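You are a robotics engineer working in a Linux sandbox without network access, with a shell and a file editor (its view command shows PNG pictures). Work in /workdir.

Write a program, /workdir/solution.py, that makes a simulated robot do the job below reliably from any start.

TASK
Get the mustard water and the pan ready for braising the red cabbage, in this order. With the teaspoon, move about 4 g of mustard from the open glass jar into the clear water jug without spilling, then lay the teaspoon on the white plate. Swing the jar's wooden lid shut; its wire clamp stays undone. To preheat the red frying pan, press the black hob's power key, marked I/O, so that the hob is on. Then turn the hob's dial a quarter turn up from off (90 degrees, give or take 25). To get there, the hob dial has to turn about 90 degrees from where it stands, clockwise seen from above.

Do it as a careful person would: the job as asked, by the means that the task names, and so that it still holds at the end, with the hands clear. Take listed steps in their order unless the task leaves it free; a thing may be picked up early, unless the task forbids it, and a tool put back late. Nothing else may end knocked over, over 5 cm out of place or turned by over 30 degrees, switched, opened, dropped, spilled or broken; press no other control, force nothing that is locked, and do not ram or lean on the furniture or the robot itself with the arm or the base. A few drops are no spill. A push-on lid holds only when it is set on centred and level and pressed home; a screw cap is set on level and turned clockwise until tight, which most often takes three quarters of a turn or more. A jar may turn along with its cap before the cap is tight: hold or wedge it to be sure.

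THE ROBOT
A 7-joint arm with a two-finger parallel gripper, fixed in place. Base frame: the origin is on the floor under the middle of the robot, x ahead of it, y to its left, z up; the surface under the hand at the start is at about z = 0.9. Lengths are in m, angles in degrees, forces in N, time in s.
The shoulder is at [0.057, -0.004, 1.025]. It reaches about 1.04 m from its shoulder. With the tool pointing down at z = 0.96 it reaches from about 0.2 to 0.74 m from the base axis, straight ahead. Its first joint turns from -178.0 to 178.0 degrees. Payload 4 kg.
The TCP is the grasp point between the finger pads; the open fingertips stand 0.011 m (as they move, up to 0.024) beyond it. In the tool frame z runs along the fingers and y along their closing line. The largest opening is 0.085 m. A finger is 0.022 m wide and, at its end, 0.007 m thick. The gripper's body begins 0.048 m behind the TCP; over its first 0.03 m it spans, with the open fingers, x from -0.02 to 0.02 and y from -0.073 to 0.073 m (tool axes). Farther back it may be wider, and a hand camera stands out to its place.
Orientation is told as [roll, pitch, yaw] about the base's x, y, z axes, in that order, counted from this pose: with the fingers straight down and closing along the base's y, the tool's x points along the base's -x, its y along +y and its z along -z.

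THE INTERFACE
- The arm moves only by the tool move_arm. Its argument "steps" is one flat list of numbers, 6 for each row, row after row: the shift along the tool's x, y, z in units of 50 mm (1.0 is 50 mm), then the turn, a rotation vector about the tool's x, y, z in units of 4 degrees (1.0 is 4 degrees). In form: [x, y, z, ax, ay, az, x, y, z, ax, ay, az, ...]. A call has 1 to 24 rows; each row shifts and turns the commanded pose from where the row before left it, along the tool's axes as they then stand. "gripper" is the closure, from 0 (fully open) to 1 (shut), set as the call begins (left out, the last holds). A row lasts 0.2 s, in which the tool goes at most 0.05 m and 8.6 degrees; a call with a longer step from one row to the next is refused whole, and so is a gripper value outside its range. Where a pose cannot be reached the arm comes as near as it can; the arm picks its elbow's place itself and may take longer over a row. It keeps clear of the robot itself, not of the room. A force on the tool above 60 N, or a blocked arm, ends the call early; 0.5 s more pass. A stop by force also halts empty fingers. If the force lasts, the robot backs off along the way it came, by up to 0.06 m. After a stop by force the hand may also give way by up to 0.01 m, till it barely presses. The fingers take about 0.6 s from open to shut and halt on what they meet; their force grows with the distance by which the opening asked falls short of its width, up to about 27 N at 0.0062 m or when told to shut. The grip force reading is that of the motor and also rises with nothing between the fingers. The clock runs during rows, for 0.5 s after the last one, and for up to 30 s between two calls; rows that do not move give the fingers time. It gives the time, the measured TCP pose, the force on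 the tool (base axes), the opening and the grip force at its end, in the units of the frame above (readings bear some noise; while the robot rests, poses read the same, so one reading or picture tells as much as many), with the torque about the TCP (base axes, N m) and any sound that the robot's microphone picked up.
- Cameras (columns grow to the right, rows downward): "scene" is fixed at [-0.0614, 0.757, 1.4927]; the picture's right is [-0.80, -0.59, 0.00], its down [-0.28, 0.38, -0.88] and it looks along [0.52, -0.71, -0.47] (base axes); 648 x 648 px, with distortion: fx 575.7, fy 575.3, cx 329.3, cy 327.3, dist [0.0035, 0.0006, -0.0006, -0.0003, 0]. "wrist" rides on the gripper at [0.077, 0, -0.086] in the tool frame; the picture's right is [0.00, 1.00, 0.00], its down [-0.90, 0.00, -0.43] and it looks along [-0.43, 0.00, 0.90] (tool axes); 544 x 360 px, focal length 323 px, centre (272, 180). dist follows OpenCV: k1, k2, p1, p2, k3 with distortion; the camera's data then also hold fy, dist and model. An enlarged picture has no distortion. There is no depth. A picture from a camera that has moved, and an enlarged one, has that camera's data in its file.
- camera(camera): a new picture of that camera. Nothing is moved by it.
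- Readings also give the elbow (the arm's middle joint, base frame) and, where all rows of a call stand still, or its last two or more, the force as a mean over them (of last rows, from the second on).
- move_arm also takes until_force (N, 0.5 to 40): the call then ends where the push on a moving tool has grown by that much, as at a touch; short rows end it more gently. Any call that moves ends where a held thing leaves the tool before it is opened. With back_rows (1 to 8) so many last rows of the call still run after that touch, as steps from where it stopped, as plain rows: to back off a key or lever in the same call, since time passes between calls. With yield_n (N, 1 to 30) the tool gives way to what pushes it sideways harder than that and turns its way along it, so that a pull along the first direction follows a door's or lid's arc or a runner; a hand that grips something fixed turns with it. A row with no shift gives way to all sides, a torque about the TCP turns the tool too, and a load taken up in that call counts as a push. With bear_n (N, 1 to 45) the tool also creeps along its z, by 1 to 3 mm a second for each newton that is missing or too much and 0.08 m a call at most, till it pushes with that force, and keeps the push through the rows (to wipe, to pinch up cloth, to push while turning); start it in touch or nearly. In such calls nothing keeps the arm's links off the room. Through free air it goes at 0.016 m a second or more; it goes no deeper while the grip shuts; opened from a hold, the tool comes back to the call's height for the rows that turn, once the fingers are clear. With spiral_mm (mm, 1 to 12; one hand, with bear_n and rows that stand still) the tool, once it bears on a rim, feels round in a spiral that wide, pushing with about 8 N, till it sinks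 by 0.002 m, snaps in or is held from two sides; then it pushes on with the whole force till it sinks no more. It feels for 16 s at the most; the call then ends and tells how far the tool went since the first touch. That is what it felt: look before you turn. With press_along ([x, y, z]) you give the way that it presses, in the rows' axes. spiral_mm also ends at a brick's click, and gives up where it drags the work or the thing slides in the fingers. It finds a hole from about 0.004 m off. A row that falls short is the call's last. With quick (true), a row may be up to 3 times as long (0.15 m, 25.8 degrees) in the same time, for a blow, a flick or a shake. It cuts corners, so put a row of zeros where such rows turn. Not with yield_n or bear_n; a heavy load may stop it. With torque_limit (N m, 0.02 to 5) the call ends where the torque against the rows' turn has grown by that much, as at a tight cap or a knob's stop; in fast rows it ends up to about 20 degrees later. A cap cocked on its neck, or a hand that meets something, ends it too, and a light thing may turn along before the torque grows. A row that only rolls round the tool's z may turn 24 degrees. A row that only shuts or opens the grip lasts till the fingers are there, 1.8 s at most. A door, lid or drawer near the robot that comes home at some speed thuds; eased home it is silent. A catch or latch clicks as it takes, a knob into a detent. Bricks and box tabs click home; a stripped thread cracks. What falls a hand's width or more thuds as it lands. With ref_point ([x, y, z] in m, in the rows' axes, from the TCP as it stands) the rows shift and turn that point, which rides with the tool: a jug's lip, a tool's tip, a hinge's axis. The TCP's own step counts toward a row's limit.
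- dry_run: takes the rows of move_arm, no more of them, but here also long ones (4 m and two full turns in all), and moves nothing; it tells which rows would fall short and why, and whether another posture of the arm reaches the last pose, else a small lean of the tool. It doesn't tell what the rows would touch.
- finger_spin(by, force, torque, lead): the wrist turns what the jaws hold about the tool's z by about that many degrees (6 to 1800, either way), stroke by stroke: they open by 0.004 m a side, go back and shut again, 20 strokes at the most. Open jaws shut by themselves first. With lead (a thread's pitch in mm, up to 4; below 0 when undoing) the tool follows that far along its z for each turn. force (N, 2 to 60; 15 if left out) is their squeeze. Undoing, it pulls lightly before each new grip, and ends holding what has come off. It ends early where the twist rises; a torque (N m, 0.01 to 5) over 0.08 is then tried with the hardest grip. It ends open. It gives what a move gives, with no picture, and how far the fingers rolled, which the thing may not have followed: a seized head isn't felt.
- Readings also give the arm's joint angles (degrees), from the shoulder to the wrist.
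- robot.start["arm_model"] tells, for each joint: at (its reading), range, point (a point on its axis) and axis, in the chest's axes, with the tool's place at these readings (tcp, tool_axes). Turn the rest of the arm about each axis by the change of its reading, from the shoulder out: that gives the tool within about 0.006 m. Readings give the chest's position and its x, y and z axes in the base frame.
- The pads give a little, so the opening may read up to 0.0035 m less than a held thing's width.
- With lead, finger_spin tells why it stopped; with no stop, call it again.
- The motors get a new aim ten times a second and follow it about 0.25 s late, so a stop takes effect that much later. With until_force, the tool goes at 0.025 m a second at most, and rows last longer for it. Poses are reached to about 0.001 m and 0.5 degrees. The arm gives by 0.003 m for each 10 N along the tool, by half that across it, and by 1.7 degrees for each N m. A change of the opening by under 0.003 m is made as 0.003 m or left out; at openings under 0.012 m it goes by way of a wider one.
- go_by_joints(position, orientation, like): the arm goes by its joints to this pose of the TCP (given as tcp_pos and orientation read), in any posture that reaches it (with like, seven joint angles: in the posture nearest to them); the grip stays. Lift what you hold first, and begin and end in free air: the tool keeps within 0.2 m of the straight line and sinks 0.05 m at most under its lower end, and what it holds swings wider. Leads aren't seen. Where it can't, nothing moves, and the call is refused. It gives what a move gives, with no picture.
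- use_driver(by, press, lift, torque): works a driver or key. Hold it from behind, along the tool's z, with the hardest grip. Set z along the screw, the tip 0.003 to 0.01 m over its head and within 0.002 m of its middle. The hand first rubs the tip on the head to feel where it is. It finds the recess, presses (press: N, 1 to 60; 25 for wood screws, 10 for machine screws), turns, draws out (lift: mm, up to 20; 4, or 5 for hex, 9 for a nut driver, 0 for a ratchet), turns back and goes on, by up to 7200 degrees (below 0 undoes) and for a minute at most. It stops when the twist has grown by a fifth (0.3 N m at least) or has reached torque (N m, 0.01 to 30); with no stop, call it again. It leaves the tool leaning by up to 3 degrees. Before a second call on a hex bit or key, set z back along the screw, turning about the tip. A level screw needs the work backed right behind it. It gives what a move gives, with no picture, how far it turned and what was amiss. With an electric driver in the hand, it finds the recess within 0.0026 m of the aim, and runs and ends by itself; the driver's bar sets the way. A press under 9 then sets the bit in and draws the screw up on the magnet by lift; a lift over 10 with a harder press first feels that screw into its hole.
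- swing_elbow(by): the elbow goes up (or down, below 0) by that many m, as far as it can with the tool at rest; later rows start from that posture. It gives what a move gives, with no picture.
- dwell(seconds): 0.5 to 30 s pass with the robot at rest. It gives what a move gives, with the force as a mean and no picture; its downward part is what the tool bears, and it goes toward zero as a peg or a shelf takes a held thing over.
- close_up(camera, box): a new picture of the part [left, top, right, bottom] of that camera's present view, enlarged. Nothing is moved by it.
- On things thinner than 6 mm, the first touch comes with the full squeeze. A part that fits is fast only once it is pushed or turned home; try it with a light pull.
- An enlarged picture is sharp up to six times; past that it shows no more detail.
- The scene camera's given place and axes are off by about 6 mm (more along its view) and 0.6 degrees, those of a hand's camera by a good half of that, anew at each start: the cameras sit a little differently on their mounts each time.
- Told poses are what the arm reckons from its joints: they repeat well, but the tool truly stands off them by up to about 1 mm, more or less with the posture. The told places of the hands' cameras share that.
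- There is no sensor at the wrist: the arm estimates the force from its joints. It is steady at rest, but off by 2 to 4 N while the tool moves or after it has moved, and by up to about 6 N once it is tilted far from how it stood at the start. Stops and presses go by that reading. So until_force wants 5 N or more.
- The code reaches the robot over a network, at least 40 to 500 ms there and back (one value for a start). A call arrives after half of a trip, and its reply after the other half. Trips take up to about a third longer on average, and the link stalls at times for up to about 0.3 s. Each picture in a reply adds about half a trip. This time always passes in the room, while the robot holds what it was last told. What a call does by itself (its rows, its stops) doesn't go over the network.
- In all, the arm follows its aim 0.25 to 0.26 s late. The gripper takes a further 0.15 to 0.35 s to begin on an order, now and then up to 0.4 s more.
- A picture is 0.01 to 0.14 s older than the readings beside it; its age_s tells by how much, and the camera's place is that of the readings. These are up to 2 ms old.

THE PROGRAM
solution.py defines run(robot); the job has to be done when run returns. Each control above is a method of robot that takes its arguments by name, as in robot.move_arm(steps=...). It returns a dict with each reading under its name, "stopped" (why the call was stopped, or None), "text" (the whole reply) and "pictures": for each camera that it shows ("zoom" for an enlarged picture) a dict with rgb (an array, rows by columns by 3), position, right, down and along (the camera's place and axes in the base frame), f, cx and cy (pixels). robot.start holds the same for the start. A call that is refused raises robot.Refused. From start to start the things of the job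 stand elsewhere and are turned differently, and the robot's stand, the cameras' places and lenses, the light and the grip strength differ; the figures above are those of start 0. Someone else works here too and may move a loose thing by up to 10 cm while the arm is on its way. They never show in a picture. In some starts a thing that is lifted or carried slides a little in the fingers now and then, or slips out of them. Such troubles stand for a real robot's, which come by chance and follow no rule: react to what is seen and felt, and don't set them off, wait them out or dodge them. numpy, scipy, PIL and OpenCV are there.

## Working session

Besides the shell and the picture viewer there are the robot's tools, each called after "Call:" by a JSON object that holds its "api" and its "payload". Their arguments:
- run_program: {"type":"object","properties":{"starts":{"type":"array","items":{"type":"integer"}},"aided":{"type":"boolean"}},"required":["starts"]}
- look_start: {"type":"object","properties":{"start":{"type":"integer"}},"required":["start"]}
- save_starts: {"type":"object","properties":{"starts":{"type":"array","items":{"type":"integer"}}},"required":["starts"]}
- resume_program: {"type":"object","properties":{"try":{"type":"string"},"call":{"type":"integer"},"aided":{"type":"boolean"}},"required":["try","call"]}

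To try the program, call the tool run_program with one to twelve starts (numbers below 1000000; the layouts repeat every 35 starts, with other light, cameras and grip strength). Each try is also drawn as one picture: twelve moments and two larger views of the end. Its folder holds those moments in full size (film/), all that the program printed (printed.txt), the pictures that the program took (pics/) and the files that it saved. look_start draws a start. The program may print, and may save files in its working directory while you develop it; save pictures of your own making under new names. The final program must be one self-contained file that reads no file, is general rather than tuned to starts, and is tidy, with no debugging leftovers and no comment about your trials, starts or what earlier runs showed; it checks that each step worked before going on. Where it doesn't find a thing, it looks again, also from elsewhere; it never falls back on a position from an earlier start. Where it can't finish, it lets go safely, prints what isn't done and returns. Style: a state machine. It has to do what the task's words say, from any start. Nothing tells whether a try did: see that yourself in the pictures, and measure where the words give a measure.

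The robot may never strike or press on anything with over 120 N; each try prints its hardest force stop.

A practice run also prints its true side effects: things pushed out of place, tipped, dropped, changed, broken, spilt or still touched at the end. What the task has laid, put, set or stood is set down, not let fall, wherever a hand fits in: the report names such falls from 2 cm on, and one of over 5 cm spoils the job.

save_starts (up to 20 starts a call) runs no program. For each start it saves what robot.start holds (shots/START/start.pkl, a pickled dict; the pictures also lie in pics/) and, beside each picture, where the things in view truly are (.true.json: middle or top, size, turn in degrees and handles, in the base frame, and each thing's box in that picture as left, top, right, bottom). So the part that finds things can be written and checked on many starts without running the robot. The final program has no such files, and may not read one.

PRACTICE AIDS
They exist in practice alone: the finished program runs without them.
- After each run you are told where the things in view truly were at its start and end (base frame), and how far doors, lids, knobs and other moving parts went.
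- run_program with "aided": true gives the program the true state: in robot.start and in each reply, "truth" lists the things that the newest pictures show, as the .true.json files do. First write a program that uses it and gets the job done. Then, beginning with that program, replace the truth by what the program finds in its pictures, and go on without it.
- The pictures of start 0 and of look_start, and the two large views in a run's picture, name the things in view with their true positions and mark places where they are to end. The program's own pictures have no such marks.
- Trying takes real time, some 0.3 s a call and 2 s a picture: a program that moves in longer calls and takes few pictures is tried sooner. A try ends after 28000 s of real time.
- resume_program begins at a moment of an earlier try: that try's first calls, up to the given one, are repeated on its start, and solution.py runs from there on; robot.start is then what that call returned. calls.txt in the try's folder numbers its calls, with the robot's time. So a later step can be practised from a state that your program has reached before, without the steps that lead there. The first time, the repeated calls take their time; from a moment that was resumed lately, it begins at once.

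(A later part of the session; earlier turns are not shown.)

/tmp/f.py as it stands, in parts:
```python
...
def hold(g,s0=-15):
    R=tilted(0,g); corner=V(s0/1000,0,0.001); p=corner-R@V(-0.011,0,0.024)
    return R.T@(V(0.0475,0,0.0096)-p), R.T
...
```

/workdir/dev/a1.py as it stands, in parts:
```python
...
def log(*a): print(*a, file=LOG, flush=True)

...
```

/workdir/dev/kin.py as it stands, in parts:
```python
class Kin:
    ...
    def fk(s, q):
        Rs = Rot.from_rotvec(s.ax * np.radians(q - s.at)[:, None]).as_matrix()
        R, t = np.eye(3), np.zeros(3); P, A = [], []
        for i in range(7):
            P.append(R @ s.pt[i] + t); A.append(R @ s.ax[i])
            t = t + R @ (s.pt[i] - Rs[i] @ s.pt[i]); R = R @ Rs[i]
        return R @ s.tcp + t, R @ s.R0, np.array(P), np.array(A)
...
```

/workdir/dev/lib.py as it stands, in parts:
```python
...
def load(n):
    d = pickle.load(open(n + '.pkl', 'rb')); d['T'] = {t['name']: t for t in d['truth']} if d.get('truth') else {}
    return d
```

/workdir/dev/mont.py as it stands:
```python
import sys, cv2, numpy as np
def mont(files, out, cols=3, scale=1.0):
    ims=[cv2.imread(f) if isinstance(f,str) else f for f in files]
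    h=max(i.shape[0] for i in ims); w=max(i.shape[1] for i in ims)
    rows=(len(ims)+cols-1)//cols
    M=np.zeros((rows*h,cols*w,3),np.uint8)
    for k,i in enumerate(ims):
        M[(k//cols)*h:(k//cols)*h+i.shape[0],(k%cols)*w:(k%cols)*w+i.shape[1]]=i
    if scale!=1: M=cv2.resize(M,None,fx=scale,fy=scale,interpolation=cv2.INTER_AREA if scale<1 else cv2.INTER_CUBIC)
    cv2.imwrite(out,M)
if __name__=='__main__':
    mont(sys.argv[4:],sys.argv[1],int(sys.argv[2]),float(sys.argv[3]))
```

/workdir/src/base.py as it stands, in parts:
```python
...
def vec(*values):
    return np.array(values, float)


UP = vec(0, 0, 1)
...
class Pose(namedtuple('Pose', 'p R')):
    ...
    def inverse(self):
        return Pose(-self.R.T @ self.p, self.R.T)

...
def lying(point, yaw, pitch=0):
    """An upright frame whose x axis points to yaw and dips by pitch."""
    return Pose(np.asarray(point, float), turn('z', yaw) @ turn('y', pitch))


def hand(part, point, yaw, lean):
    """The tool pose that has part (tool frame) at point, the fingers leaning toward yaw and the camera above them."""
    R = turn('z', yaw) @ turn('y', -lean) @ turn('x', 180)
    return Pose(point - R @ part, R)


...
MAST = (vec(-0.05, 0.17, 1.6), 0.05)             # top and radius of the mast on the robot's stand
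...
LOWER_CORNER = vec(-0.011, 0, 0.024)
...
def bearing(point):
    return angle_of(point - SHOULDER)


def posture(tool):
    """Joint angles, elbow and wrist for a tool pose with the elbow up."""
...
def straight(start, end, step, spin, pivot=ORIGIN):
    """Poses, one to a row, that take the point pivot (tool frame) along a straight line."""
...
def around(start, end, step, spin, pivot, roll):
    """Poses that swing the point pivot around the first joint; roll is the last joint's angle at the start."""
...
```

```bash
cd /workdir; cut -c1-170 runs/009_start0/log.txt
```

```text
  t 5.9 [0.4513 0.1458 1.3082] q [27.7, 8.0, -14.8, 56.0, 29.2, 103.4, -58.6] w 0.0853 F [1.4, -0.4, -1.4]  
  t 9.4 [0.3309 0.3214 1.3661] q [32.1, -8.4, -12.1, 68.8, -5.8, 77.3, 4.3] w 0.0853 F [1.0, 0.3, 0.0]  
01_look {'centre': [0.26, 0.294, 0.907], 'yaw': -101.0, 'tilt': 0}
  t 13.0 [0.4781 0.0357 1.3647] q [13.6, -8.7, 6.5, 69.4, 2.3, 77.3, -1.1] w 0.0853 F [0.8, 0.2, 0.2]  
02_look {'centre': [0.26, 0.294, 0.907], 'yaw': -101.0, 'tilt': 0}
  t 16.6 [ 0.3803 -0.2687  1.3646] q [-4.9, -10.3, 24.4, 69.5, 10.9, 78.5, -7.8] w 0.0853 F [-0.1, 1.4, -0.6]  
03_look {'centre': [0.26, 0.294, 0.907], 'yaw': -101.0, 'tilt': 0}
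  t 19.1 [ 0.3531 -0.2447  1.3712] q [-10.7, 4.4, 36.2, 43.6, -5.3, 110.7, 3.7] w 0.0853 F [0.3, 0.2, 0.8]  
04_look {'centre': [0.26, 0.294, 0.907], 'yaw': -101.0, 'tilt': 0}
  t 22.6 [0.4389 0.0328 1.3729] q [15.5, 4.6, 13.4, 42.2, -2.1, 111.4, 1.3] w 0.0853 F [1.0, -0.5, -0.2]  
05_look {'centre': [0.26, 0.294, 0.907], 'yaw': -101.0, 'tilt': 0}
  t 26.0 [0.3036 0.2914 1.3708] q [42.3, 4.7, -9.4, 42.6, 1.5, 110.6, -0.6] w 0.0853 F [0.0, 0.1, -0.4]  
06_look {'centre': [0.26, 0.294, 0.907], 'yaw': -101.0, 'tilt': 0}
  t 29.5 [0.3345 0.068  1.2113] q [27.8, -16.4, 9.0, 92.0, 3.6, 86.8, -4.4] w 0.0853 F [0.0, 0.8, -0.4]  
07_jug {'centre': [0.26, 0.294, 0.907], 'yaw': -101.0, 'tilt': 0}
  t 33.9 [0.6231 0.3339 1.1509] q [34.3, 29.9, 7.8, 52.8, -5.0, 72.1, 2.9] w 0.0853 F [-0.2, 0.7, -0.1]  
08_jar {'centre': [0.26, 0.294, 0.907], 'yaw': -101.0, 'tilt': 0}
09_jar_z {'centre': [0.26, 0.294, 0.907], 'yaw': -101.0, 'tilt': 0}
  t 38.4 [0.2409 0.2681 1.13  ] q [50.8, -17.0, -3.2, 110.2, -1.9, 61.4, 2.1] w 0.0853 F [0.6, 0.1, -0.1]  
10_spoon {'centre': [0.26, 0.294, 0.907], 'yaw': -101.0, 'tilt': 0}
11_spoon_z {'centre': [0.26, 0.294, 0.907], 'yaw': -101.0, 'tilt': 0}
ease -0.5011668086344827 [  66.3643   60.6967    0.       58.5738   12.574   119.5175 -167.3331]
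stage [0.261  0.2989 0.9096] -101.0 -> (np.float64(0.44271966741366015), array([0.4068, 0.3184, 0.9096]), -60)
  t 42.0 [0.2618 0.2993 1.1106] q [54.6, 6.5, -1.3, 87.7, 0.0, 85.7, 23.2] w 0.0853 F [0.6, -0.3, 0.1]  
  t 43.8 [0.2606 0.2982 0.9751] q [53.6, 11.6, -2.6, 107.4, 0.5, 60.9, 22.6] w 0.0853 F [-0.1, -0.4, -0.2]  
12_pick {'centre': [0.26, 0.294, 0.907], 'yaw': -101.0, 'tilt': 0}
  t 46.2 [0.2612 0.2992 0.9337] q [53.8, 15.2, -2.9, 111.5, 1.3, 53.5, 21.6] w 0.0257 F [-0.8, 0.5, 0.2]  
  t 48.4 [0.2614 0.2992 0.924 ] q [53.7, 16.1, -3.0, 112.5, 1.4, 51.6, 21.6] w 0.0257 F [0.3, -0.4, 1.3] stopped in row 7: the force on the tool changed by as much as was
touch 0.0
  t 49.6 [0.2611 0.2993 0.9263] q [53.7, 15.8, -3.0, 112.3, 1.4, 52.0, 21.5] w 0.0257 F [0.2, 0.2, -0.5]  
  t 52.1 [0.2611 0.2992 0.9262] q [53.7, 15.9, -3.0, 112.3, 1.4, 52.0, 21.5] w 0.0068 F [0.1, 0.3, -0.5]  
  t 53.5 [0.2612 0.2992 0.9411] q [53.6, 14.5, -3.2, 110.8, 1.3, 54.8, 21.6] w 0.0068 F [-0.1, 0.1, -1.6]  
13_picked {'centre': [0.26, 0.294, 0.922], 'yaw': -101.0, 'tilt': 1}
  t 57.1 [0.4074 0.3174 0.9409] q [35.7, 27.9, -9.9, 90.4, 5.1, 62.1, 72.7] w 0.0068 F [-0.5, -0.4, -0.7]  
14_carried {'centre': [0.41, 0.313, 0.922], 'yaw': -61.0, 'tilt': 1}
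  t 59.2 [0.4065 0.3189 0.926 ] q [35.9, 29.0, -10.0, 91.8, 5.6, 59.8, 72.7] w 0.0068 F [0.3, -1.7, 1.7]  
  t 61.4 [0.4065 0.3188 0.926 ] q [35.8, 29.0, -10.0, 91.8, 5.5, 59.8, 72.7] w 0.026 F [0.3, -1.8, 1.1]  
  t 62.6 [0.4062 0.3187 0.9562] q [35.5, 27.0, -10.4, 88.9, 5.2, 64.6, 72.9] w 0.026 F [0.2, -0.3, -0.4]  
  t 64.7 [0.406  0.3183 1.1269] q [36.7, 22.4, -9.6, 63.9, 3.6, 94.1, 74.7] w 0.0853 F [-0.1, 0.3, -0.6]  
  t 68.6 [0.386  0.2918 1.1432] q [36.4, -1.3, -4.9, 95.6, -0.6, 59.9, 1.0] w 0.0853 F [0.9, -0.6, -1.0]  
15_spoon {'centre': [0.409, 0.314, 0.907], 'yaw': -60.0, 'tilt': 0}
16_spoon_z {'centre': [0.409, 0.314, 0.907], 'yaw': -60.0, 'tilt': 0}
ease 0.6295419862122533 [  70.784    56.2676    0.       68.9907   41.7443   99.9792 -141.1137]
  t 74.5 [0.3939 0.3404 1.1292] q [74.1, 44.4, 8.4, 53.2, 44.8, 117.2, -117.4] w 0.0853 F [0.6, 0.8, -0.7]  
  t 76.5 [0.3939 0.3389 0.9624] q [76.2, 53.1, 11.6, 68.2, 36.3, 99.5, -133.2] w 0.0853 F [0.2, 0.2, -0.6]  
17_hover {'centre': [0.409, 0.314, 0.907], 'yaw': -60.0, 'tilt': 0}
  t 78.8 [0.3945 0.3408 0.9295] q [76.2, 55.8, 11.6, 69.0, 35.4, 96.7, -135.6] w 0.0251 F [0.2, -0.1, -0.3]  
  t 81.0 [0.3943 0.341  0.9216] q [76.2, 56.6, 11.6, 69.1, 35.2, 96.1, -136.1] w 0.0251 F [-0.8, 0.9, 0.3] stopped in row 7: the force on the tool changed by as much as w
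touch [ 0.0004  0.0008 -0.0009]
  t 82.3 [0.3942 0.3408 0.9236] q [76.3, 56.3, 11.6, 69.1, 35.2, 96.2, -136.0] w 0.0251 F [0.0, 0.9, -1.9]  
  t 84.5 [0.3942 0.3407 0.9235] q [76.3, 56.4, 11.6, 69.1, 35.2, 96.2, -136.0] w 0.0071 F [0.0, 0.9, -2.0]  
18_gripped {'centre': [0.409, 0.314, 0.907], 'yaw': -61.0, 'tilt': 1}
hold [0.0261 0.0014 0.075 ] 0.0071
  t 86.8 [0.3942 0.3407 0.9735] q [76.6, 52.4, 12.4, 67.4, 36.1, 100.3, -132.1] w 0.0071 F [0.9, 0.3, -1.1]  
19_lifted {'centre': [0.409, 0.314, 0.957], 'yaw': -61.0, 'tilt': 1}
slide [ 0.0233 -0.1305  0.1377] [-0.  -0.1 -0.1]
plan -1 10.74905938739284 -46.013884060415066 0.98 0.5382901144132414
plan 1 45.74905938739284 63.986115939584934 0.8425470306303583 0.5856852262324225
  t 89.5 [0.3951 0.3411 1.1095] q [76.9, 45.3, 14.9, 55.7, 40.5, 113.4, -117.9] w 0.0071 F [-0.2, 0.7, -0.2]  
  t 94.7 [0.5858 0.2857 1.1437] q [5.5, 20.9, -25.0, 73.0, -2.3, 58.6, 20.2] w 0.0071 F [0.4, 0.0, -0.2]  
20_before_jar {'centre': [0.598, 0.299, 1.114], 'yaw': 46.0, 'tilt': 29}
21_before_jar_z {'centre': [0.598, 0.299, 1.114], 'yaw': 46.0, 'tilt': 29}
slide [-0.391   0.7661  0.093 ] [-0.3 -1.   0.3]
  t 97.7 [0.6128 0.3126 1.1058] q [14.4, 31.3, -21.4, 59.7, 4.8, 68.7, 14.6] w 0.0071 F [-0.3, -0.2, 0.3]  
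  t 98.9 [0.6129 0.3121 1.1074] q [13.6, 31.0, -21.9, 60.2, 4.1, 68.2, 15.5] w 0.0071 F [-0.2, 0.4, 0.3]  
22_over_jar {'centre': [0.622, 0.323, 1.076], 'yaw': 47.0, 'tilt': 37}
slide [-0.4346  1.2549  0.3579] [-0.8 -0.7  0.5]
  t 102.4 [0.6153 0.316  1.0522] q [14.1, 32.3, -21.1, 67.9, 5.2, 59.3, 14.7] w 0.0071 F [1.3, 0.2, 0.2]  
  t 104.4 [0.6155 0.3158 1.0524] q [14.1, 32.3, -21.1, 67.9, 5.2, 59.3, 14.7] w 0.0071 F [1.2, 0.2, 0.2]  
23_dipped {'centre': [0.625, 0.326, 1.021], 'yaw': 46.0, 'tilt': 37}
slide [-0.5325  0.9254  0.766 ] [ 0.1 -1.1  0.5]
  t 108.2 [0.5948 0.2946 1.062 ] q [-28.4, 32.5, -63.2, 113.3, -10.0, -6.9, 42.1] w 0.0071 F [1.6, 0.5, 0.2]  
  t 110.0 [0.5948 0.2947 1.0618] q [-28.4, 32.6, -63.2, 113.3, -10.0, -6.9, 42.1] w 0.0071 F [1.6, 0.6, 0.1]  
24_scooped {'centre': [0.616, 0.317, 1.046], 'yaw': 46.0, 'tilt': 1}
slide [-0.0345  0.9356 -0.8015] [-0.2  1.1  0.5]
  t 112.4 [0.5954 0.2953 1.1071] q [-31.0, 27.6, -65.2, 108.7, -11.4, 1.2, 40.0] w 0.0071 F [0.9, -0.1, -0.2]  
  t 118.3 [ 0.352  -0.0104  1.1049] q [-110.5, 60.3, -111.4, 119.5, 2.6, 53.6, 63.1] w 0.0071 F [1.7, -0.3, -0.8]  
  t 120.5 [ 0.2733 -0.0478  1.1032] q [-120.6, 67.0, -115.1, 117.5, 3.4, 69.6, 65.7] w 0.0071 F [2.1, -0.3, -1.5]  
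25_before_jug {'centre': [0.286, -0.02, 1.087], 'yaw': 65.0, 'tilt': 2}
  t 123.0 [ 0.2946 -0.0029  1.0926] q [-116.7, 64.0, -115.1, 123.7, 2.5, 59.1, 64.4] w 0.0071 F [0.0, -2.1, -0.8]  
26_over_jug {'centre': [0.307, 0.025, 1.077], 'yaw': 65.0, 'tilt': 1}
27_over_jug_z {'centre': [0.307, 0.025, 1.077], 'yaw': 65.0, 'tilt': 1}
slide [-0.2134  1.6291 -0.1917] [0.1 0.8 0.8]
  t 126.1 [0.2994 0.0048 1.0964] q [-117.2, 45.6, -121.2, 117.2, 3.3, 66.8, 58.5] w 0.0071 F [1.3, -0.3, -1.1]  
28_in_jug {'centre': [0.309, 0.026, 1.071], 'yaw': 65.0, 'tilt': 20}
  t 130.0 [0.3292 0.0666 1.1149] q [-114.3, -8.9, -128.9, 90.0, 6.8, 97.0, 49.9] w 0.0071 F [-0.6, 0.3, -0.5]  
  t 133.8 [0.329  0.0665 1.1149] q [-114.2, -8.8, -128.9, 90.1, 6.8, 97.0, 49.9] w 0.0071 F [-0.7, 0.3, -0.4]  
29_poured {'centre': [0.324, 0.058, 1.082], 'yaw': 67.0, 'tilt': 79}
slide [-0.2459  1.8078  0.9734] [-3.  -0.7  0.9]
  t 136.9 [0.309  0.0254 1.1697] q [-114.3, 23.1, -130.1, 95.4, 5.3, 89.7, 48.1] w 0.0071 F [0.2, 0.9, -0.5]  
30_after_jug {'centre': [0.313, 0.035, 1.137], 'yaw': 65.0, 'tilt': 45}
lay 60 0.18537940478184112
  t 141.3 [ 0.3155 -0.2443  1.1546] q [-106.5, 42.9, -99.2, 75.5, 18.1, 101.4, 74.0] w 0.0071 F [2.6, 0.3, 0.3]  
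31_before_plate {'centre': [0.323, -0.23, 1.124], 'yaw': 61.0, 'tilt': 34}
  t 144.9 [ 0.3285 -0.2201  0.9738] q [-112.1, 77.6, -90.6, 96.6, 17.0, 78.0, 84.0] w 0.0071 F [1.4, -1.5, 0.1]  
32_over_plate {'centre': [0.343, -0.193, 0.958], 'yaw': 61.0, 'tilt': 2}
33_over_plate_z {'centre': [0.343, -0.193, 0.958], 'yaw': 61.0, 'tilt': 2}
slide [-0.0317  1.5592 -1.4965] [-0.2  2.   0.8]
  t 147.7 [ 0.3287 -0.2216  0.9434] q [-112.3, 80.2, -88.2, 97.7, 19.4, 76.1, 85.6] w 0.0071 F [1.1, -0.7, -0.4]  
  t 150.2 [ 0.3282 -0.2224  0.9292] q [-112.3, 81.4, -86.9, 97.9, 20.4, 75.4, 86.6] w 0.0071 F [1.0, -0.5, 1.1] stopped in row 9: the force on the tool changed by as much
plate touch [ 0.3677 -0.1548  0.9161]
34_on_plate {'centre': [0.343, -0.196, 0.913], 'yaw': 61.0, 'tilt': 2}
slide [-0.5547  1.6235 -2.1676] [-0.1  2.2  1.3]
  t 151.9 [ 0.3281 -0.2223  0.9302] q [-112.3, 81.2, -87.0, 97.9, 20.4, 75.5, 86.5] w 0.0071 F [1.3, -0.1, 0.0]  
  t 154.2 [ 0.3281 -0.2223  0.9302] q [-112.3, 81.2, -87.0, 97.9, 20.4, 75.5, 86.5] w 0.026 F [1.2, -0.1, 0.2]  
  t 155.8 [ 0.3286 -0.2221  0.96  ] q [-112.4, 78.5, -89.1, 97.1, 17.8, 77.0, 85.1] w 0.026 F [0.8, -0.1, -1.0]  
  t 157.9 [ 0.3277 -0.2214  1.1205] q [-111.4, 65.4, -99.8, 85.6, 5.5, 88.7, 76.8] w 0.0853 F [1.6, 0.1, -0.4]  
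  t 162.5 [ 0.3305 -0.1859  1.1409] q [-160.3, 17.9, -140.3, 103.8, 17.6, 69.3, -17.1] w 0.0853 F [0.0, 0.1, 0.2]  
35_laid {'centre': [0.343, -0.195, 0.913], 'yaw': 61.0, 'tilt': 0}
36_laid_z {'centre': [0.343, -0.195, 0.913], 'yaw': 61.0, 'tilt': 0}
  t 169.0 [0.6228 0.3346 1.1528] q [-134.8, -33.0, -141.5, 51.6, -27.1, 76.1, 15.5] w 0.0853 F [0.6, 0.7, 0.7]  
37_jar {'centre': [0.343, -0.195, 0.913], 'yaw': 61.0, 'tilt': 0}
38_jar_z {'centre': [0.343, -0.195, 0.913], 'yaw': 61.0, 'tilt': 0}
  t 172.3 [0.6747 0.203  1.1099] q [-157.2, -22.1, -154.5, 85.4, -50.9, 46.4, 64.0] w 0.0853 F [0.7, 0.6, 0.9]  
39_before_lid {'centre': [0.343, -0.195, 0.913], 'yaw': 61.0, 'tilt': 0}
  t 175.1 [0.6746 0.2037 1.0057] q [-148.5, -31.2, -140.8, 96.5, -76.6, 44.5, 89.0] w 0.0 F [0.8, -1.0, 1.2]  
40_at_lid {'centre': [0.343, -0.195, 0.913], 'yaw': 61.0, 'tilt': 0}
41_at_lid_s {'centre': [0.343, -0.195, 0.913], 'yaw': 61.0, 'tilt': 0}
  t 178.1 [0.6649 0.2424 1.0059] q [-142.9, -31.1, -140.0, 96.9, -76.7, 41.2, 85.5] w 0.0 F [1.4, -1.0, 0.1]  
  t 183.2 [0.6429 0.3312 1.0691] q [-128.9, -28.9, -134.9, 88.7, -62.1, 40.1, 61.2] w 0.0 F [1.3, -1.0, 0.7]  ['heard: thud']
MOVED wooden jar lid [0.67, 0.272, 1.022] [0.65, 0.35, 1.021] None None
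42_pushed_s {'centre': [0.343, -0.195, 0.913], 'yaw': 61.0, 'tilt': 0}
  t 185.1 [0.6428 0.331  1.1148] q [-126.7, -27.6, -130.5, 82.9, -56.5, 46.1, 53.8] w 0.0 F [0.7, 0.5, 0.2]  
  t 187.2 [0.6218 0.3343 1.152 ] q [-127.2, -37.5, -120.4, 51.7, -42.2, 80.7, 21.9] w 0.0 F [0.9, -0.3, 0.4]  
  t 189.8 [0.6216 0.3346 1.1527] q [-127.2, -37.4, -120.4, 51.6, -42.3, 80.8, 21.9] w 0.0853 F [1.4, -0.2, 0.1]  
43_shut {'centre': [0.343, -0.195, 0.913], 'yaw': 61.0, 'tilt': 0}
44_shut_z {'centre': [0.343, -0.195, 0.913], 'yaw': 61.0, 'tilt': 0}
lid -0.0
  t 195.5 [ 0.5564 -0.2269  1.12  ] q [-160.4, -28.3, -103.3, 80.8, -40.5, 70.0, 31.7] w 0.0853 F [-0.3, 0.9, -1.1]  
45_hob {'centre': [0.343, -0.195, 0.913], 'yaw': 61.0, 'tilt': 0}
  t 198.0 [ 0.5874 -0.1449  0.988 ] q [-168.8, -46.5, -115.8, 67.4, -40.9, 88.2, 29.7] w 0.0 F [0.4, 0.2, 0.0]  
  t 200.6 [ 0.5872 -0.1447  0.9759] q [-168.4, -47.1, -115.8, 69.1, -41.5, 86.6, 30.4] w 0.0 F [0.9, 0.2, 1.7] stopped in row 9: the force on the tool changed by as much 
  t 201.8 [ 0.5874 -0.145   1.0062] q [-169.1, -45.8, -114.9, 65.2, -40.7, 90.7, 29.1] w 0.0 F [0.3, -0.5, -1.0]  
  t 203.4 [ 0.5871 -0.1448  1.0998] q [-173.9, -43.0, -114.0, 49.0, -40.6, 105.4, 24.2] w 0.0853 F [0.3, -0.2, -1.4]  
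  t 204.6 [ 0.5875 -0.1444  1.1149] q [-175.3, -42.9, -114.2, 45.5, -41.1, 108.2, 23.1] w 0.0853 F [0.0, -0.3, -0.7]  
  t 207.0 [ 0.5576 -0.227   1.1216] q [-160.6, -29.2, -101.8, 80.3, -42.2, 71.4, 33.3] w 0.0853 F [1.0, 0.0, -0.4]  
46_hob_on {'centre': [0.343, -0.195, 0.913], 'yaw': 61.0, 'tilt': 0}
47_hob_on_z {'centre': [0.343, -0.195, 0.913], 'yaw': 61.0, 'tilt': 0}
48_dial_z {'centre': [0.343, -0.195, 0.913], 'yaw': 61.0, 'tilt': 0}
dial lean 10
  t 210.5 [ 0.5701 -0.2747  1.0786] q [-175.4, -49.6, -85.4, 71.1, -68.4, 96.0, 62.3] w 0.0552 F [0.6, 0.4, 1.4]  ['out of reach, approached as far as the arm can: row 4 
```

```bash
cd /workdir; grep -n "^  t 200.6" runs/009_start0/log.txt | cut -c150-; tail -1 runs/009_start0/log.txt | cut -c120-; cat > /tmp/ik.py <<'E'
import re,pickle
exec(open('dev/lib.py').read()); exec(open('dev/kin.py').read())
st=pickle.load(open('shots/0/start.pkl','rb')); K=Kin(st)
Q=[np.array(eval(m.group(1))) for l in open('runs/009_start0/log.txt') for m in [re.search(r' q (\[.*?\])',l)] if m]
T=[float(l.split()[1]) for l in open('runs/009_start0/log.txt') if l.startswith('  t')]
def sim(q,p1,R1,W,n=60):
    p0,R0,_,_=K.fk(q); rv=Rot.from_matrix(R0.T@R1).as_rotvec(); q=q.copy()
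    for k in range(1,n+1):
        p=p0+(p1-p0)*k/n; R=R0@Rot.from_rotvec(rv*k/n).as_matrix()
        for _ in range(2):
            pp,RR,P,A=K.fk(q); e=np.r_[p-pp,Rot.from_matrix(R@RR.T).as_rotvec()]
            J=np.r_[np.cross(A,pp-P).T,A.T]
            q=q+np.degrees(W*(J.T@np.linalg.solve((J*W)@J.T+1e-7*np.eye(6),e)))
    return q
for i in range(len(Q)-1):
    if np.abs(Q[i+1]-Q[i]).max()>12 and T[i]>70:
        p1,R1,_,_=K.fk(Q[i+1]); q=sim(Q[i],p1,R1,np.ones(7))
        print(T[i+1],Q[i+1].round(),(q-Q[i+1]).round())
E
python3 /tmp/ik.py
```

```text
 tool changed by as much as was asked; the commanded pose now lies on the row's line, as far along as the tool got ['heard: click']
 of reach, approached as far as the arm can: row 4 (row 4: joint 1 at its end (1 is at the shoulder); short by 0.021 m and 5.0 degrees)']
76.5 [  76.   53.   12.   68.   36.  100. -133.] [-2. -0. -5. -0.  3.  2. -2.]
89.5 [  77.   45.   15.   56.   40.  113. -118.] [-0. -0. -1. -0.  0.  0. -0.]
94.7 [  6.  21. -25.  73.  -2.  59.  20.] [10. -1. 15.  0. -8.  1.  5.]
97.7 [ 14.  31. -21.  60.   5.  69.  15.] [-0.  0. -0. -0.  0.  0. -0.]
108.2 [-28.  32. -63. 113. -10.  -7.  42.] [-0.  0. -0. -0. -0. -0.  0.]
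118.3 [-110.   60. -111.  120.    3.   54.   63.] [ 0.  1. -1.  0.  1.  0. -1.]
120.5 [-121.   67. -115.  118.    3.   70.   66.] [-0. -0.  0. -0. -0. -0.  0.]
126.1 [-117.   46. -121.  117.    3.   67.   58.] [ 0.  0. -0.  0.  1.  0. -1.]
130.0 [-114.   -9. -129.   90.    7.   97.   50.] [ 1. -0.  1. -0. -0. -0.  0.]
136.9 [-114.   23. -130.   95.    5.   90.   48.] [-1. -0. -0.  0. -1. -0.  1.]
141.3 [-106.   43.  -99.   76.   18.  101.   74.] [ 1.  3. -4.  0.  3.  1. -4.]
144.9 [-112.   78.  -91.   97.   17.   78.   84.] [-0. -0.  0. -0. -0. -0.  0.]
157.9 [-111.   65. -100.   86.    6.   89.   77.] [-0. -0.  0. -0. -0. -0.  0.]
162.5 [-160.   18. -140.  104.   18.   69.  -17.] [-20.  -3. -11.   0.  -8.  -2.   9.]
169.0 [-135.  -33. -142.   52.  -27.   76.   16.] [-12.   3. -27.   1.  18.  -3.  -9.]
172.3 [-157.  -22. -154.   85.  -51.   46.   64.] [ 2. -0.  2. -0. -1.  1.  1.]
175.1 [-148.  -31. -141.   96.  -77.   44.   89.] [-14.   4. -21.   1.  10. -10.  -4.]
183.2 [-129.  -29. -135.   89.  -62.   40.   61.] [ 0. -0.  1. -0. -0.  0.  0.]
187.2 [-127.  -38. -120.   52.  -42.   81.   22.] [-1.  1. -2.  0.  2. -1. -1.]
195.5 [-160.  -28. -103.   81.  -40.   70.   32.] [-0.  1. -2.  0.  1. -1. -1.]
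198.0 [-169.  -46. -116.   67.  -41.   88.   30.] [-0.  0. -0.  0.  0. -0. -0.]
203.4 [-174.  -43. -114.   49.  -41.  105.   24.] [-0.  0. -1.  0.  1. -0. -0.]
207.0 [-161.  -29. -102.   80.  -42.   71.   33.] [-0.  0. -1.  0.  1. -0. -0.]
210.5 [-175.  -50.  -85.   71.  -68.   96.   62.] [ -4.  14. -29.   0.  22. -16. -10.]
```

```bash
cd /workdir; python3 dev/mont.py view/a.png 4 0.68 runs/009_start0/{12,17,18,19,20,21,22,23,24,25,26,27,28,29,31,32,34,36,39,46}_*.png
```

```text
(no output)
```

View /workdir/view/a.png

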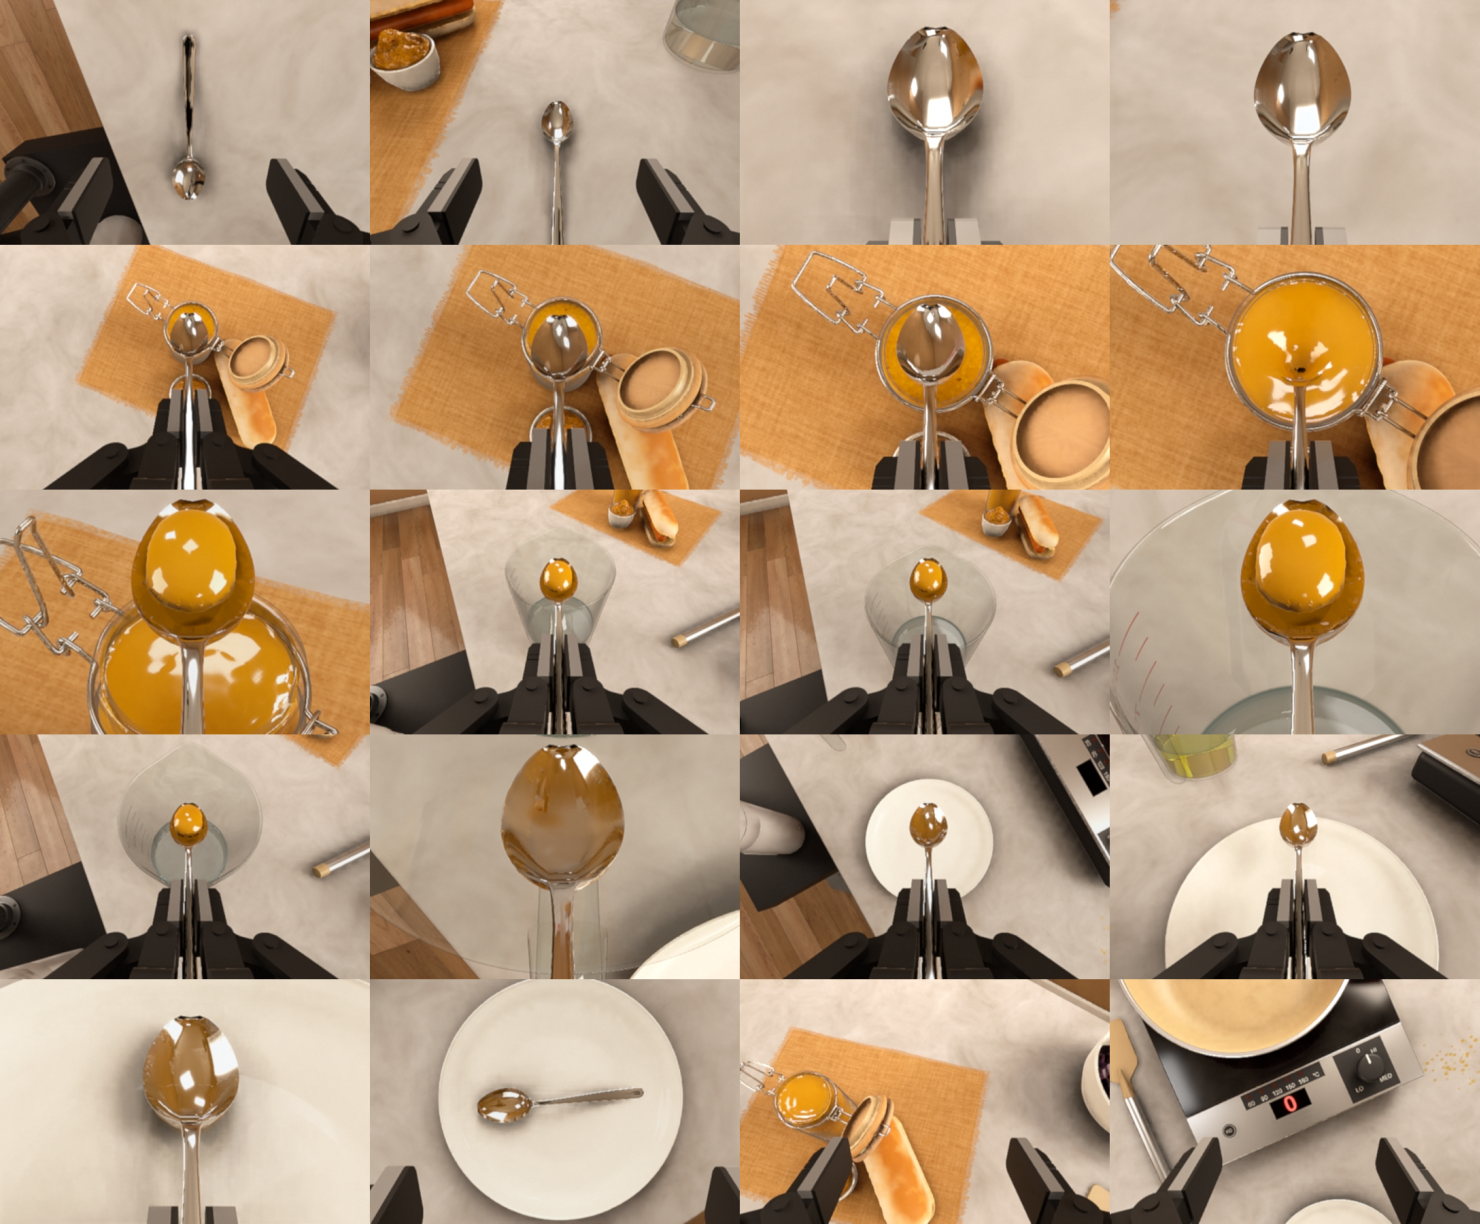

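```bash
cd /workdir; cat > /tmp/sim.py <<'E'
import pickle,sys,warnings
warnings.simplefilter('ignore')
exec(open('src/base.py').read())
Rot=Rotation; exec(open('dev/kin.py').read())
np.set_printoptions(precision=2,suppress=True,linewidth=200)
K=Kin(pickle.load(open('shots/0/start.pkl','rb')))
def track(q,poses):
    out=[]
    for P in poses:
        for _ in range(3):
            pp,RR,pts,A=K.fk(q); e=np.r_[P.p-pp,Rot.from_matrix(P.R@RR.T).as_rotvec()]
            J=np.r_[np.cross(A,pp-pts).T,A.T]
            q=q+np.degrees(J.T@np.linalg.solve(J@J.T+1e-5*np.eye(6),e))
        links=np.vstack([np.linspace(pts[1],pts[3],8),np.linspace(pts[3],pts[5],8),np.linspace(pts[5],pp,6)])
        out.append(np.r_[q,pts[3][2],np.linalg.norm(links[:,:2]-MAST[0][:2],axis=1).min()])
    return np.array(out)
def chain(jar,jug,r0,r1,g):
    sp=lying(vec(0,0,0),0); hold=hand(LOWER_CORNER,vec(-0.0625,0,-0.0086),0,g).inverse()@sp
    T=lambda s:s@hold.inverse()
    y0=bearing(jar)+r0; y1=bearing(jug)+r1
    a=T(lying(jar+0.035*UP,y0,38)); b=T(lying(jar-0.019*UP,y0,38)); c=T(lying(jar+0.014*UP,y0,0)); d=T(lying(jar+0.075*UP,y0,0)); e=T(lying(jug+0.04*UP,y1,0)); f=T(lying(jug-0.01*UP,y1,78))
    poses=straight(a,b,0.02,4,hold.p)+straight(b,c,0.01,4,hold.p)+straight(c,d,0.02,4,hold.p)+around(d,e,0.02,4,hold.p,r0)+straight(e,f,0.02,6,hold.p)
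    o=track(posture(a)[0],poses); q=o[:,:7]
    m=np.minimum(K.hi-q,q-K.lo).min(0)
    return m.min(),int(m.argmin())+1,o[:,7].min(),o[:,8].min(),np.abs(np.diff(q,axis=0)).max(),q[-1]
if __name__=='__main__':
  for jar in (vec(.65,.15,1.013),vec(.65,.35,1.013),vec(.70,.45,1.013)):
    for r0,r1 in ((20,55),(20,75),(0,55),(-25,-55)):
        print('jar',jar[:2],r0,r1)
        for x in (0.26,0.34,0.44):
            print('  ',x,' | '.join('%4.0f j%d z%.2f m%.2f v%2.0f'%chain(jar,vec(x,y,1.045),r0,r1,60)[:5] for y in (-0.2,-0.05,0.1,0.25,0.4)))
E
time python3 /tmp/sim.py
```

```text
jar [0.65 0.15] 20 55
   0.26   18 j6 z1.42 m0.13 v17 |   12 j6 z1.41 m0.07 v17 |   15 j6 z1.37 m0.01 v17 |   13 j6 z1.42 m0.15 v24 |    9 j6 z1.39 m0.20 v17
   0.34   17 j6 z1.42 m0.17 v17 |   18 j6 z1.42 m0.12 v17 |   15 j6 z1.42 m0.12 v17 |   13 j6 z1.41 m0.20 v17 |    6 j6 z1.37 m0.20 v17
   0.44   13 j6 z1.41 m0.20 v17 |   15 j6 z1.42 m0.20 v17 |   13 j6 z1.41 m0.20 v17 |    9 j6 z1.39 m0.20 v17 |   -4 j6 z1.31 m0.20 v17
jar [0.65 0.15] 20 75
   0.26   12 j6 z1.42 m0.16 v17 |   10 j6 z1.42 m0.06 v17 |   14 j6 z1.38 m0.02 v17 |   20 j6 z1.41 m0.20 v17 |   16 j6 z1.37 m0.19 v17
   0.34   16 j6 z1.42 m0.20 v17 |   15 j6 z1.42 m0.16 v17 |   19 j6 z1.42 m0.18 v17 |   19 j6 z1.40 m0.20 v17 |   14 j6 z1.35 m0.20 v17
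   0.44   20 j6 z1.40 m0.20 v17 |   21 j4 z1.41 m0.20 v17 |   20 j6 z1.40 m0.20 v17 |   17 j6 z1.37 m0.20 v17 |    7 j6 z1.33 m0.20 v17
jar [0.65 0.15] 0 55
   0.26  -17 j5 z1.42 m0.11 v24 |  -15 j5 z1.42 m0.09 v33 |  -15 j5 z1.42 m0.14 v41 |  -24 j5 z1.42 m0.19 v34 |  -28 j5 z1.39 m0.19 v29
   0.34  -16 j5 z1.42 m0.17 v28 |  -18 j5 z1.42 m0.14 v37 |  -21 j5 z1.42 m0.16 v47 |  -25 j5 z1.42 m0.19 v37 |  -26 j5 z1.37 m0.19 v32
   0.44  -13 j5 z1.41 m0.20 v32 |  -19 j5 z1.42 m0.19 v42 |  -22 j5 z1.42 m0.19 v50 |  -23 j5 z1.39 m0.21 v39 |  -22 j5 z1.31 m0.20 v34
jar [0.65 0.15] -25 -55
   0.26   18 j6 z1.36 m0.19 v13 |   13 j6 z1.34 m0.15 v13 |   14 j6 z1.42 m0.05 v13 |   18 j6 z1.42 m0.02 v13 |   13 j6 z1.40 m0.05 v13
   0.34   11 j6 z1.42 m0.19 v16 |   21 j6 z1.42 m0.17 v16 |   18 j6 z1.42 m0.11 v13 |   16 j6 z1.42 m0.09 v13 |    9 j6 z1.37 m0.09 v13
   0.44    9 j6 z1.40 m0.19 v13 |   12 j6 z1.42 m0.18 v13 |   13 j6 z1.42 m0.15 v13 |   11 j6 z1.39 m0.13 v13 |   -3 j6 z1.31 m0.12 v13
jar [0.65 0.35] 20 55
   0.26   16 j6 z1.33 m0.16 v19 |   13 j6 z1.32 m0.16 v19 |    6 j6 z1.25 m0.11 v19 |   12 j6 z1.32 m0.03 v19 |    8 j6 z1.33 m0.20 v19
   0.34   15 j6 z1.33 m0.18 v19 |   21 j6 z1.33 m0.13 v19 |   16 j6 z1.33 m0.09 v19 |   11 j6 z1.33 m0.20 v19 |    5 j6 z1.33 m0.20 v19
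   0.44   11 j6 z1.33 m0.20 v19 |   12 j6 z1.33 m0.20 v19 |   11 j6 z1.33 m0.20 v19 |    8 j6 z1.33 m0.20 v19 |   -4 j6 z1.30 m0.20 v19
jar [0.65 0.35] 20 75
   0.26   17 j6 z1.33 m0.17 v19 |   14 j6 z1.33 m0.14 v19 |   14 j6 z1.29 m0.06 v19 |   19 j6 z1.33 m0.20 v19 |   15 j6 z1.33 m0.20 v19
   0.34   21 j6 z1.33 m0.20 v19 |   18 j6 z1.33 m0.15 v25 |   20 j6 z1.33 m0.16 v20 |   18 j6 z1.33 m0.20 v19 |   12 j6 z1.33 m0.20 v19
   0.44   18 j6 z1.33 m0.20 v19 |   19 j6 z1.33 m0.20 v19 |   18 j6 z1.33 m0.20 v19 |   15 j6 z1.33 m0.20 v19 |    6 j6 z1.31 m0.20 v19
jar [0.65 0.35] 0 55
   0.26   10 j6 z1.05 m0.20 v12 |   14 j4 z1.02 m0.20 v15 |   15 j4 z1.04 m0.20 v21 |    9 j6 z1.09 m0.20 v21 |   -1 j6 z1.14 m0.20 v17
   0.34    5 j6 z1.08 m0.20 v12 |   11 j6 z1.06 m0.20 v16 |   10 j6 z1.07 m0.20 v21 |    4 j6 z1.11 m0.20 v23 |   -5 j6 z1.15 m0.20 v19
   0.44   -1 j6 z1.12 m0.20 v12 |    3 j6 z1.11 m0.20 v16 |    2 j6 z1.11 m0.20 v22 |   -3 j6 z1.13 m0.20 v25 |  -11 j6 z1.15 m0.20 v20
jar [0.65 0.35] -25 -55
   0.26    4 j6 z1.24 m0.13 v17 |    4 j6 z1.23 m0.13 v17 |   14 j6 z1.31 m0.04 v17 |   13 j6 z1.38 m0.01 v17 |   10 j6 z1.38 m0.02 v17
   0.34   13 j6 z1.33 m0.13 v17 |   12 j6 z1.30 m0.13 v17 |   19 j6 z1.37 m0.10 v17 |   12 j6 z1.38 m0.06 v17 |    6 j6 z1.37 m0.04 v17
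   0.44    7 j6 z1.38 m0.13 v17 |    9 j6 z1.38 m0.13 v17 |   10 j6 z1.38 m0.11 v17 |    8 j6 z1.38 m0.08 v17 |   -4 j6 z1.31 m0.06 v17
jar [0.7  0.45] 20 55
   0.26  -36 j1 z1.30 m0.11 v12 |  -16 j1 z1.30 m0.13 v11 |   -3 j3 z1.30 m0.18 v11 |   22 j6 z1.30 m0.12 v11 |    7 j6 z1.30 m0.20 v11
   0.34    5 j1 z1.30 m0.18 v42 |    4 j1 z1.30 m0.17 v11 |   22 j6 z1.30 m0.17 v11 |   10 j6 z1.30 m0.20 v13 |    4 j6 z1.30 m0.20 v11
   0.44    8 j6 z1.30 m0.20 v11 |   10 j6 z1.30 m0.20 v12 |   10 j6 z1.30 m0.20 v11 |    6 j6 z1.30 m0.20 v11 |   -5 j6 z1.30 m0.20 v11
jar [0.7  0.45] 20 75
   0.26   23 j6 z1.30 m0.19 v11 |   -4 j1 z1.30 m0.15 v16 |    7 j3 z1.30 m0.19 v11 |   19 j6 z1.30 m0.20 v13 |   13 j6 z1.30 m0.20 v11
   0.34   19 j6 z1.30 m0.20 v11 |   19 j6 z1.30 m0.17 v11 |   24 j4 z1.30 m0.07 v15 |   17 j6 z1.30 m0.20 v11 |   11 j6 z1.30 m0.20 v11
   0.44   16 j6 z1.30 m0.20 v11 |   17 j6 z1.30 m0.20 v11 |   16 j6 z1.30 m0.20 v11 |   13 j6 z1.30 m0.20 v11 |    5 j6 z1.29 m0.20 v11
jar [0.7  0.45] 0 55
   0.26   16 j6 z1.11 m0.19 v19 |   17 j4 z1.07 m0.20 v10 |   18 j4 z1.09 m0.20 v11 |   12 j6 z1.15 m0.20 v15 |    1 j6 z1.19 m0.20 v12
   0.34    9 j6 z1.15 m0.20 v12 |   15 j6 z1.12 m0.20 v18 |   14 j6 z1.13 m0.20 v18 |    7 j6 z1.17 m0.20 v13 |   -2 j6 z1.20 m0.20 v13
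   0.44    2 j6 z1.18 m0.20 v10 |    6 j6 z1.17 m0.20 v11 |    5 j6 z1.17 m0.20 v11 |    0 j6 z1.19 m0.20 v15 |   -9 j6 z1.20 m0.20 v14
jar [0.7  0.45] -25 -55
   0.26  -10 j3 z1.28 m0.09 v30 |   -4 j6 z1.18 m0.10 v10 |    6 j6 z1.24 m0.04 v10 |   14 j1 z1.28 m0.00 v10 |    8 j6 z1.28 m0.00 v10
   0.34    8 j6 z1.28 m0.13 v14 |    3 j6 z1.24 m0.10 v10 |   11 j6 z1.28 m0.08 v10 |   10 j6 z1.28 m0.05 v13 |    5 j6 z1.28 m0.02 v10
   0.44    6 j6 z1.28 m0.15 v10 |    9 j6 z1.28 m0.10 v17 |    8 j6 z1.28 m0.08 v12 |    6 j6 z1.28 m0.05 v10 |   -5 j6 z1.28 m0.04 v10
real	0m8.212s
user	0m8.260s
sys	0m0.059s
```

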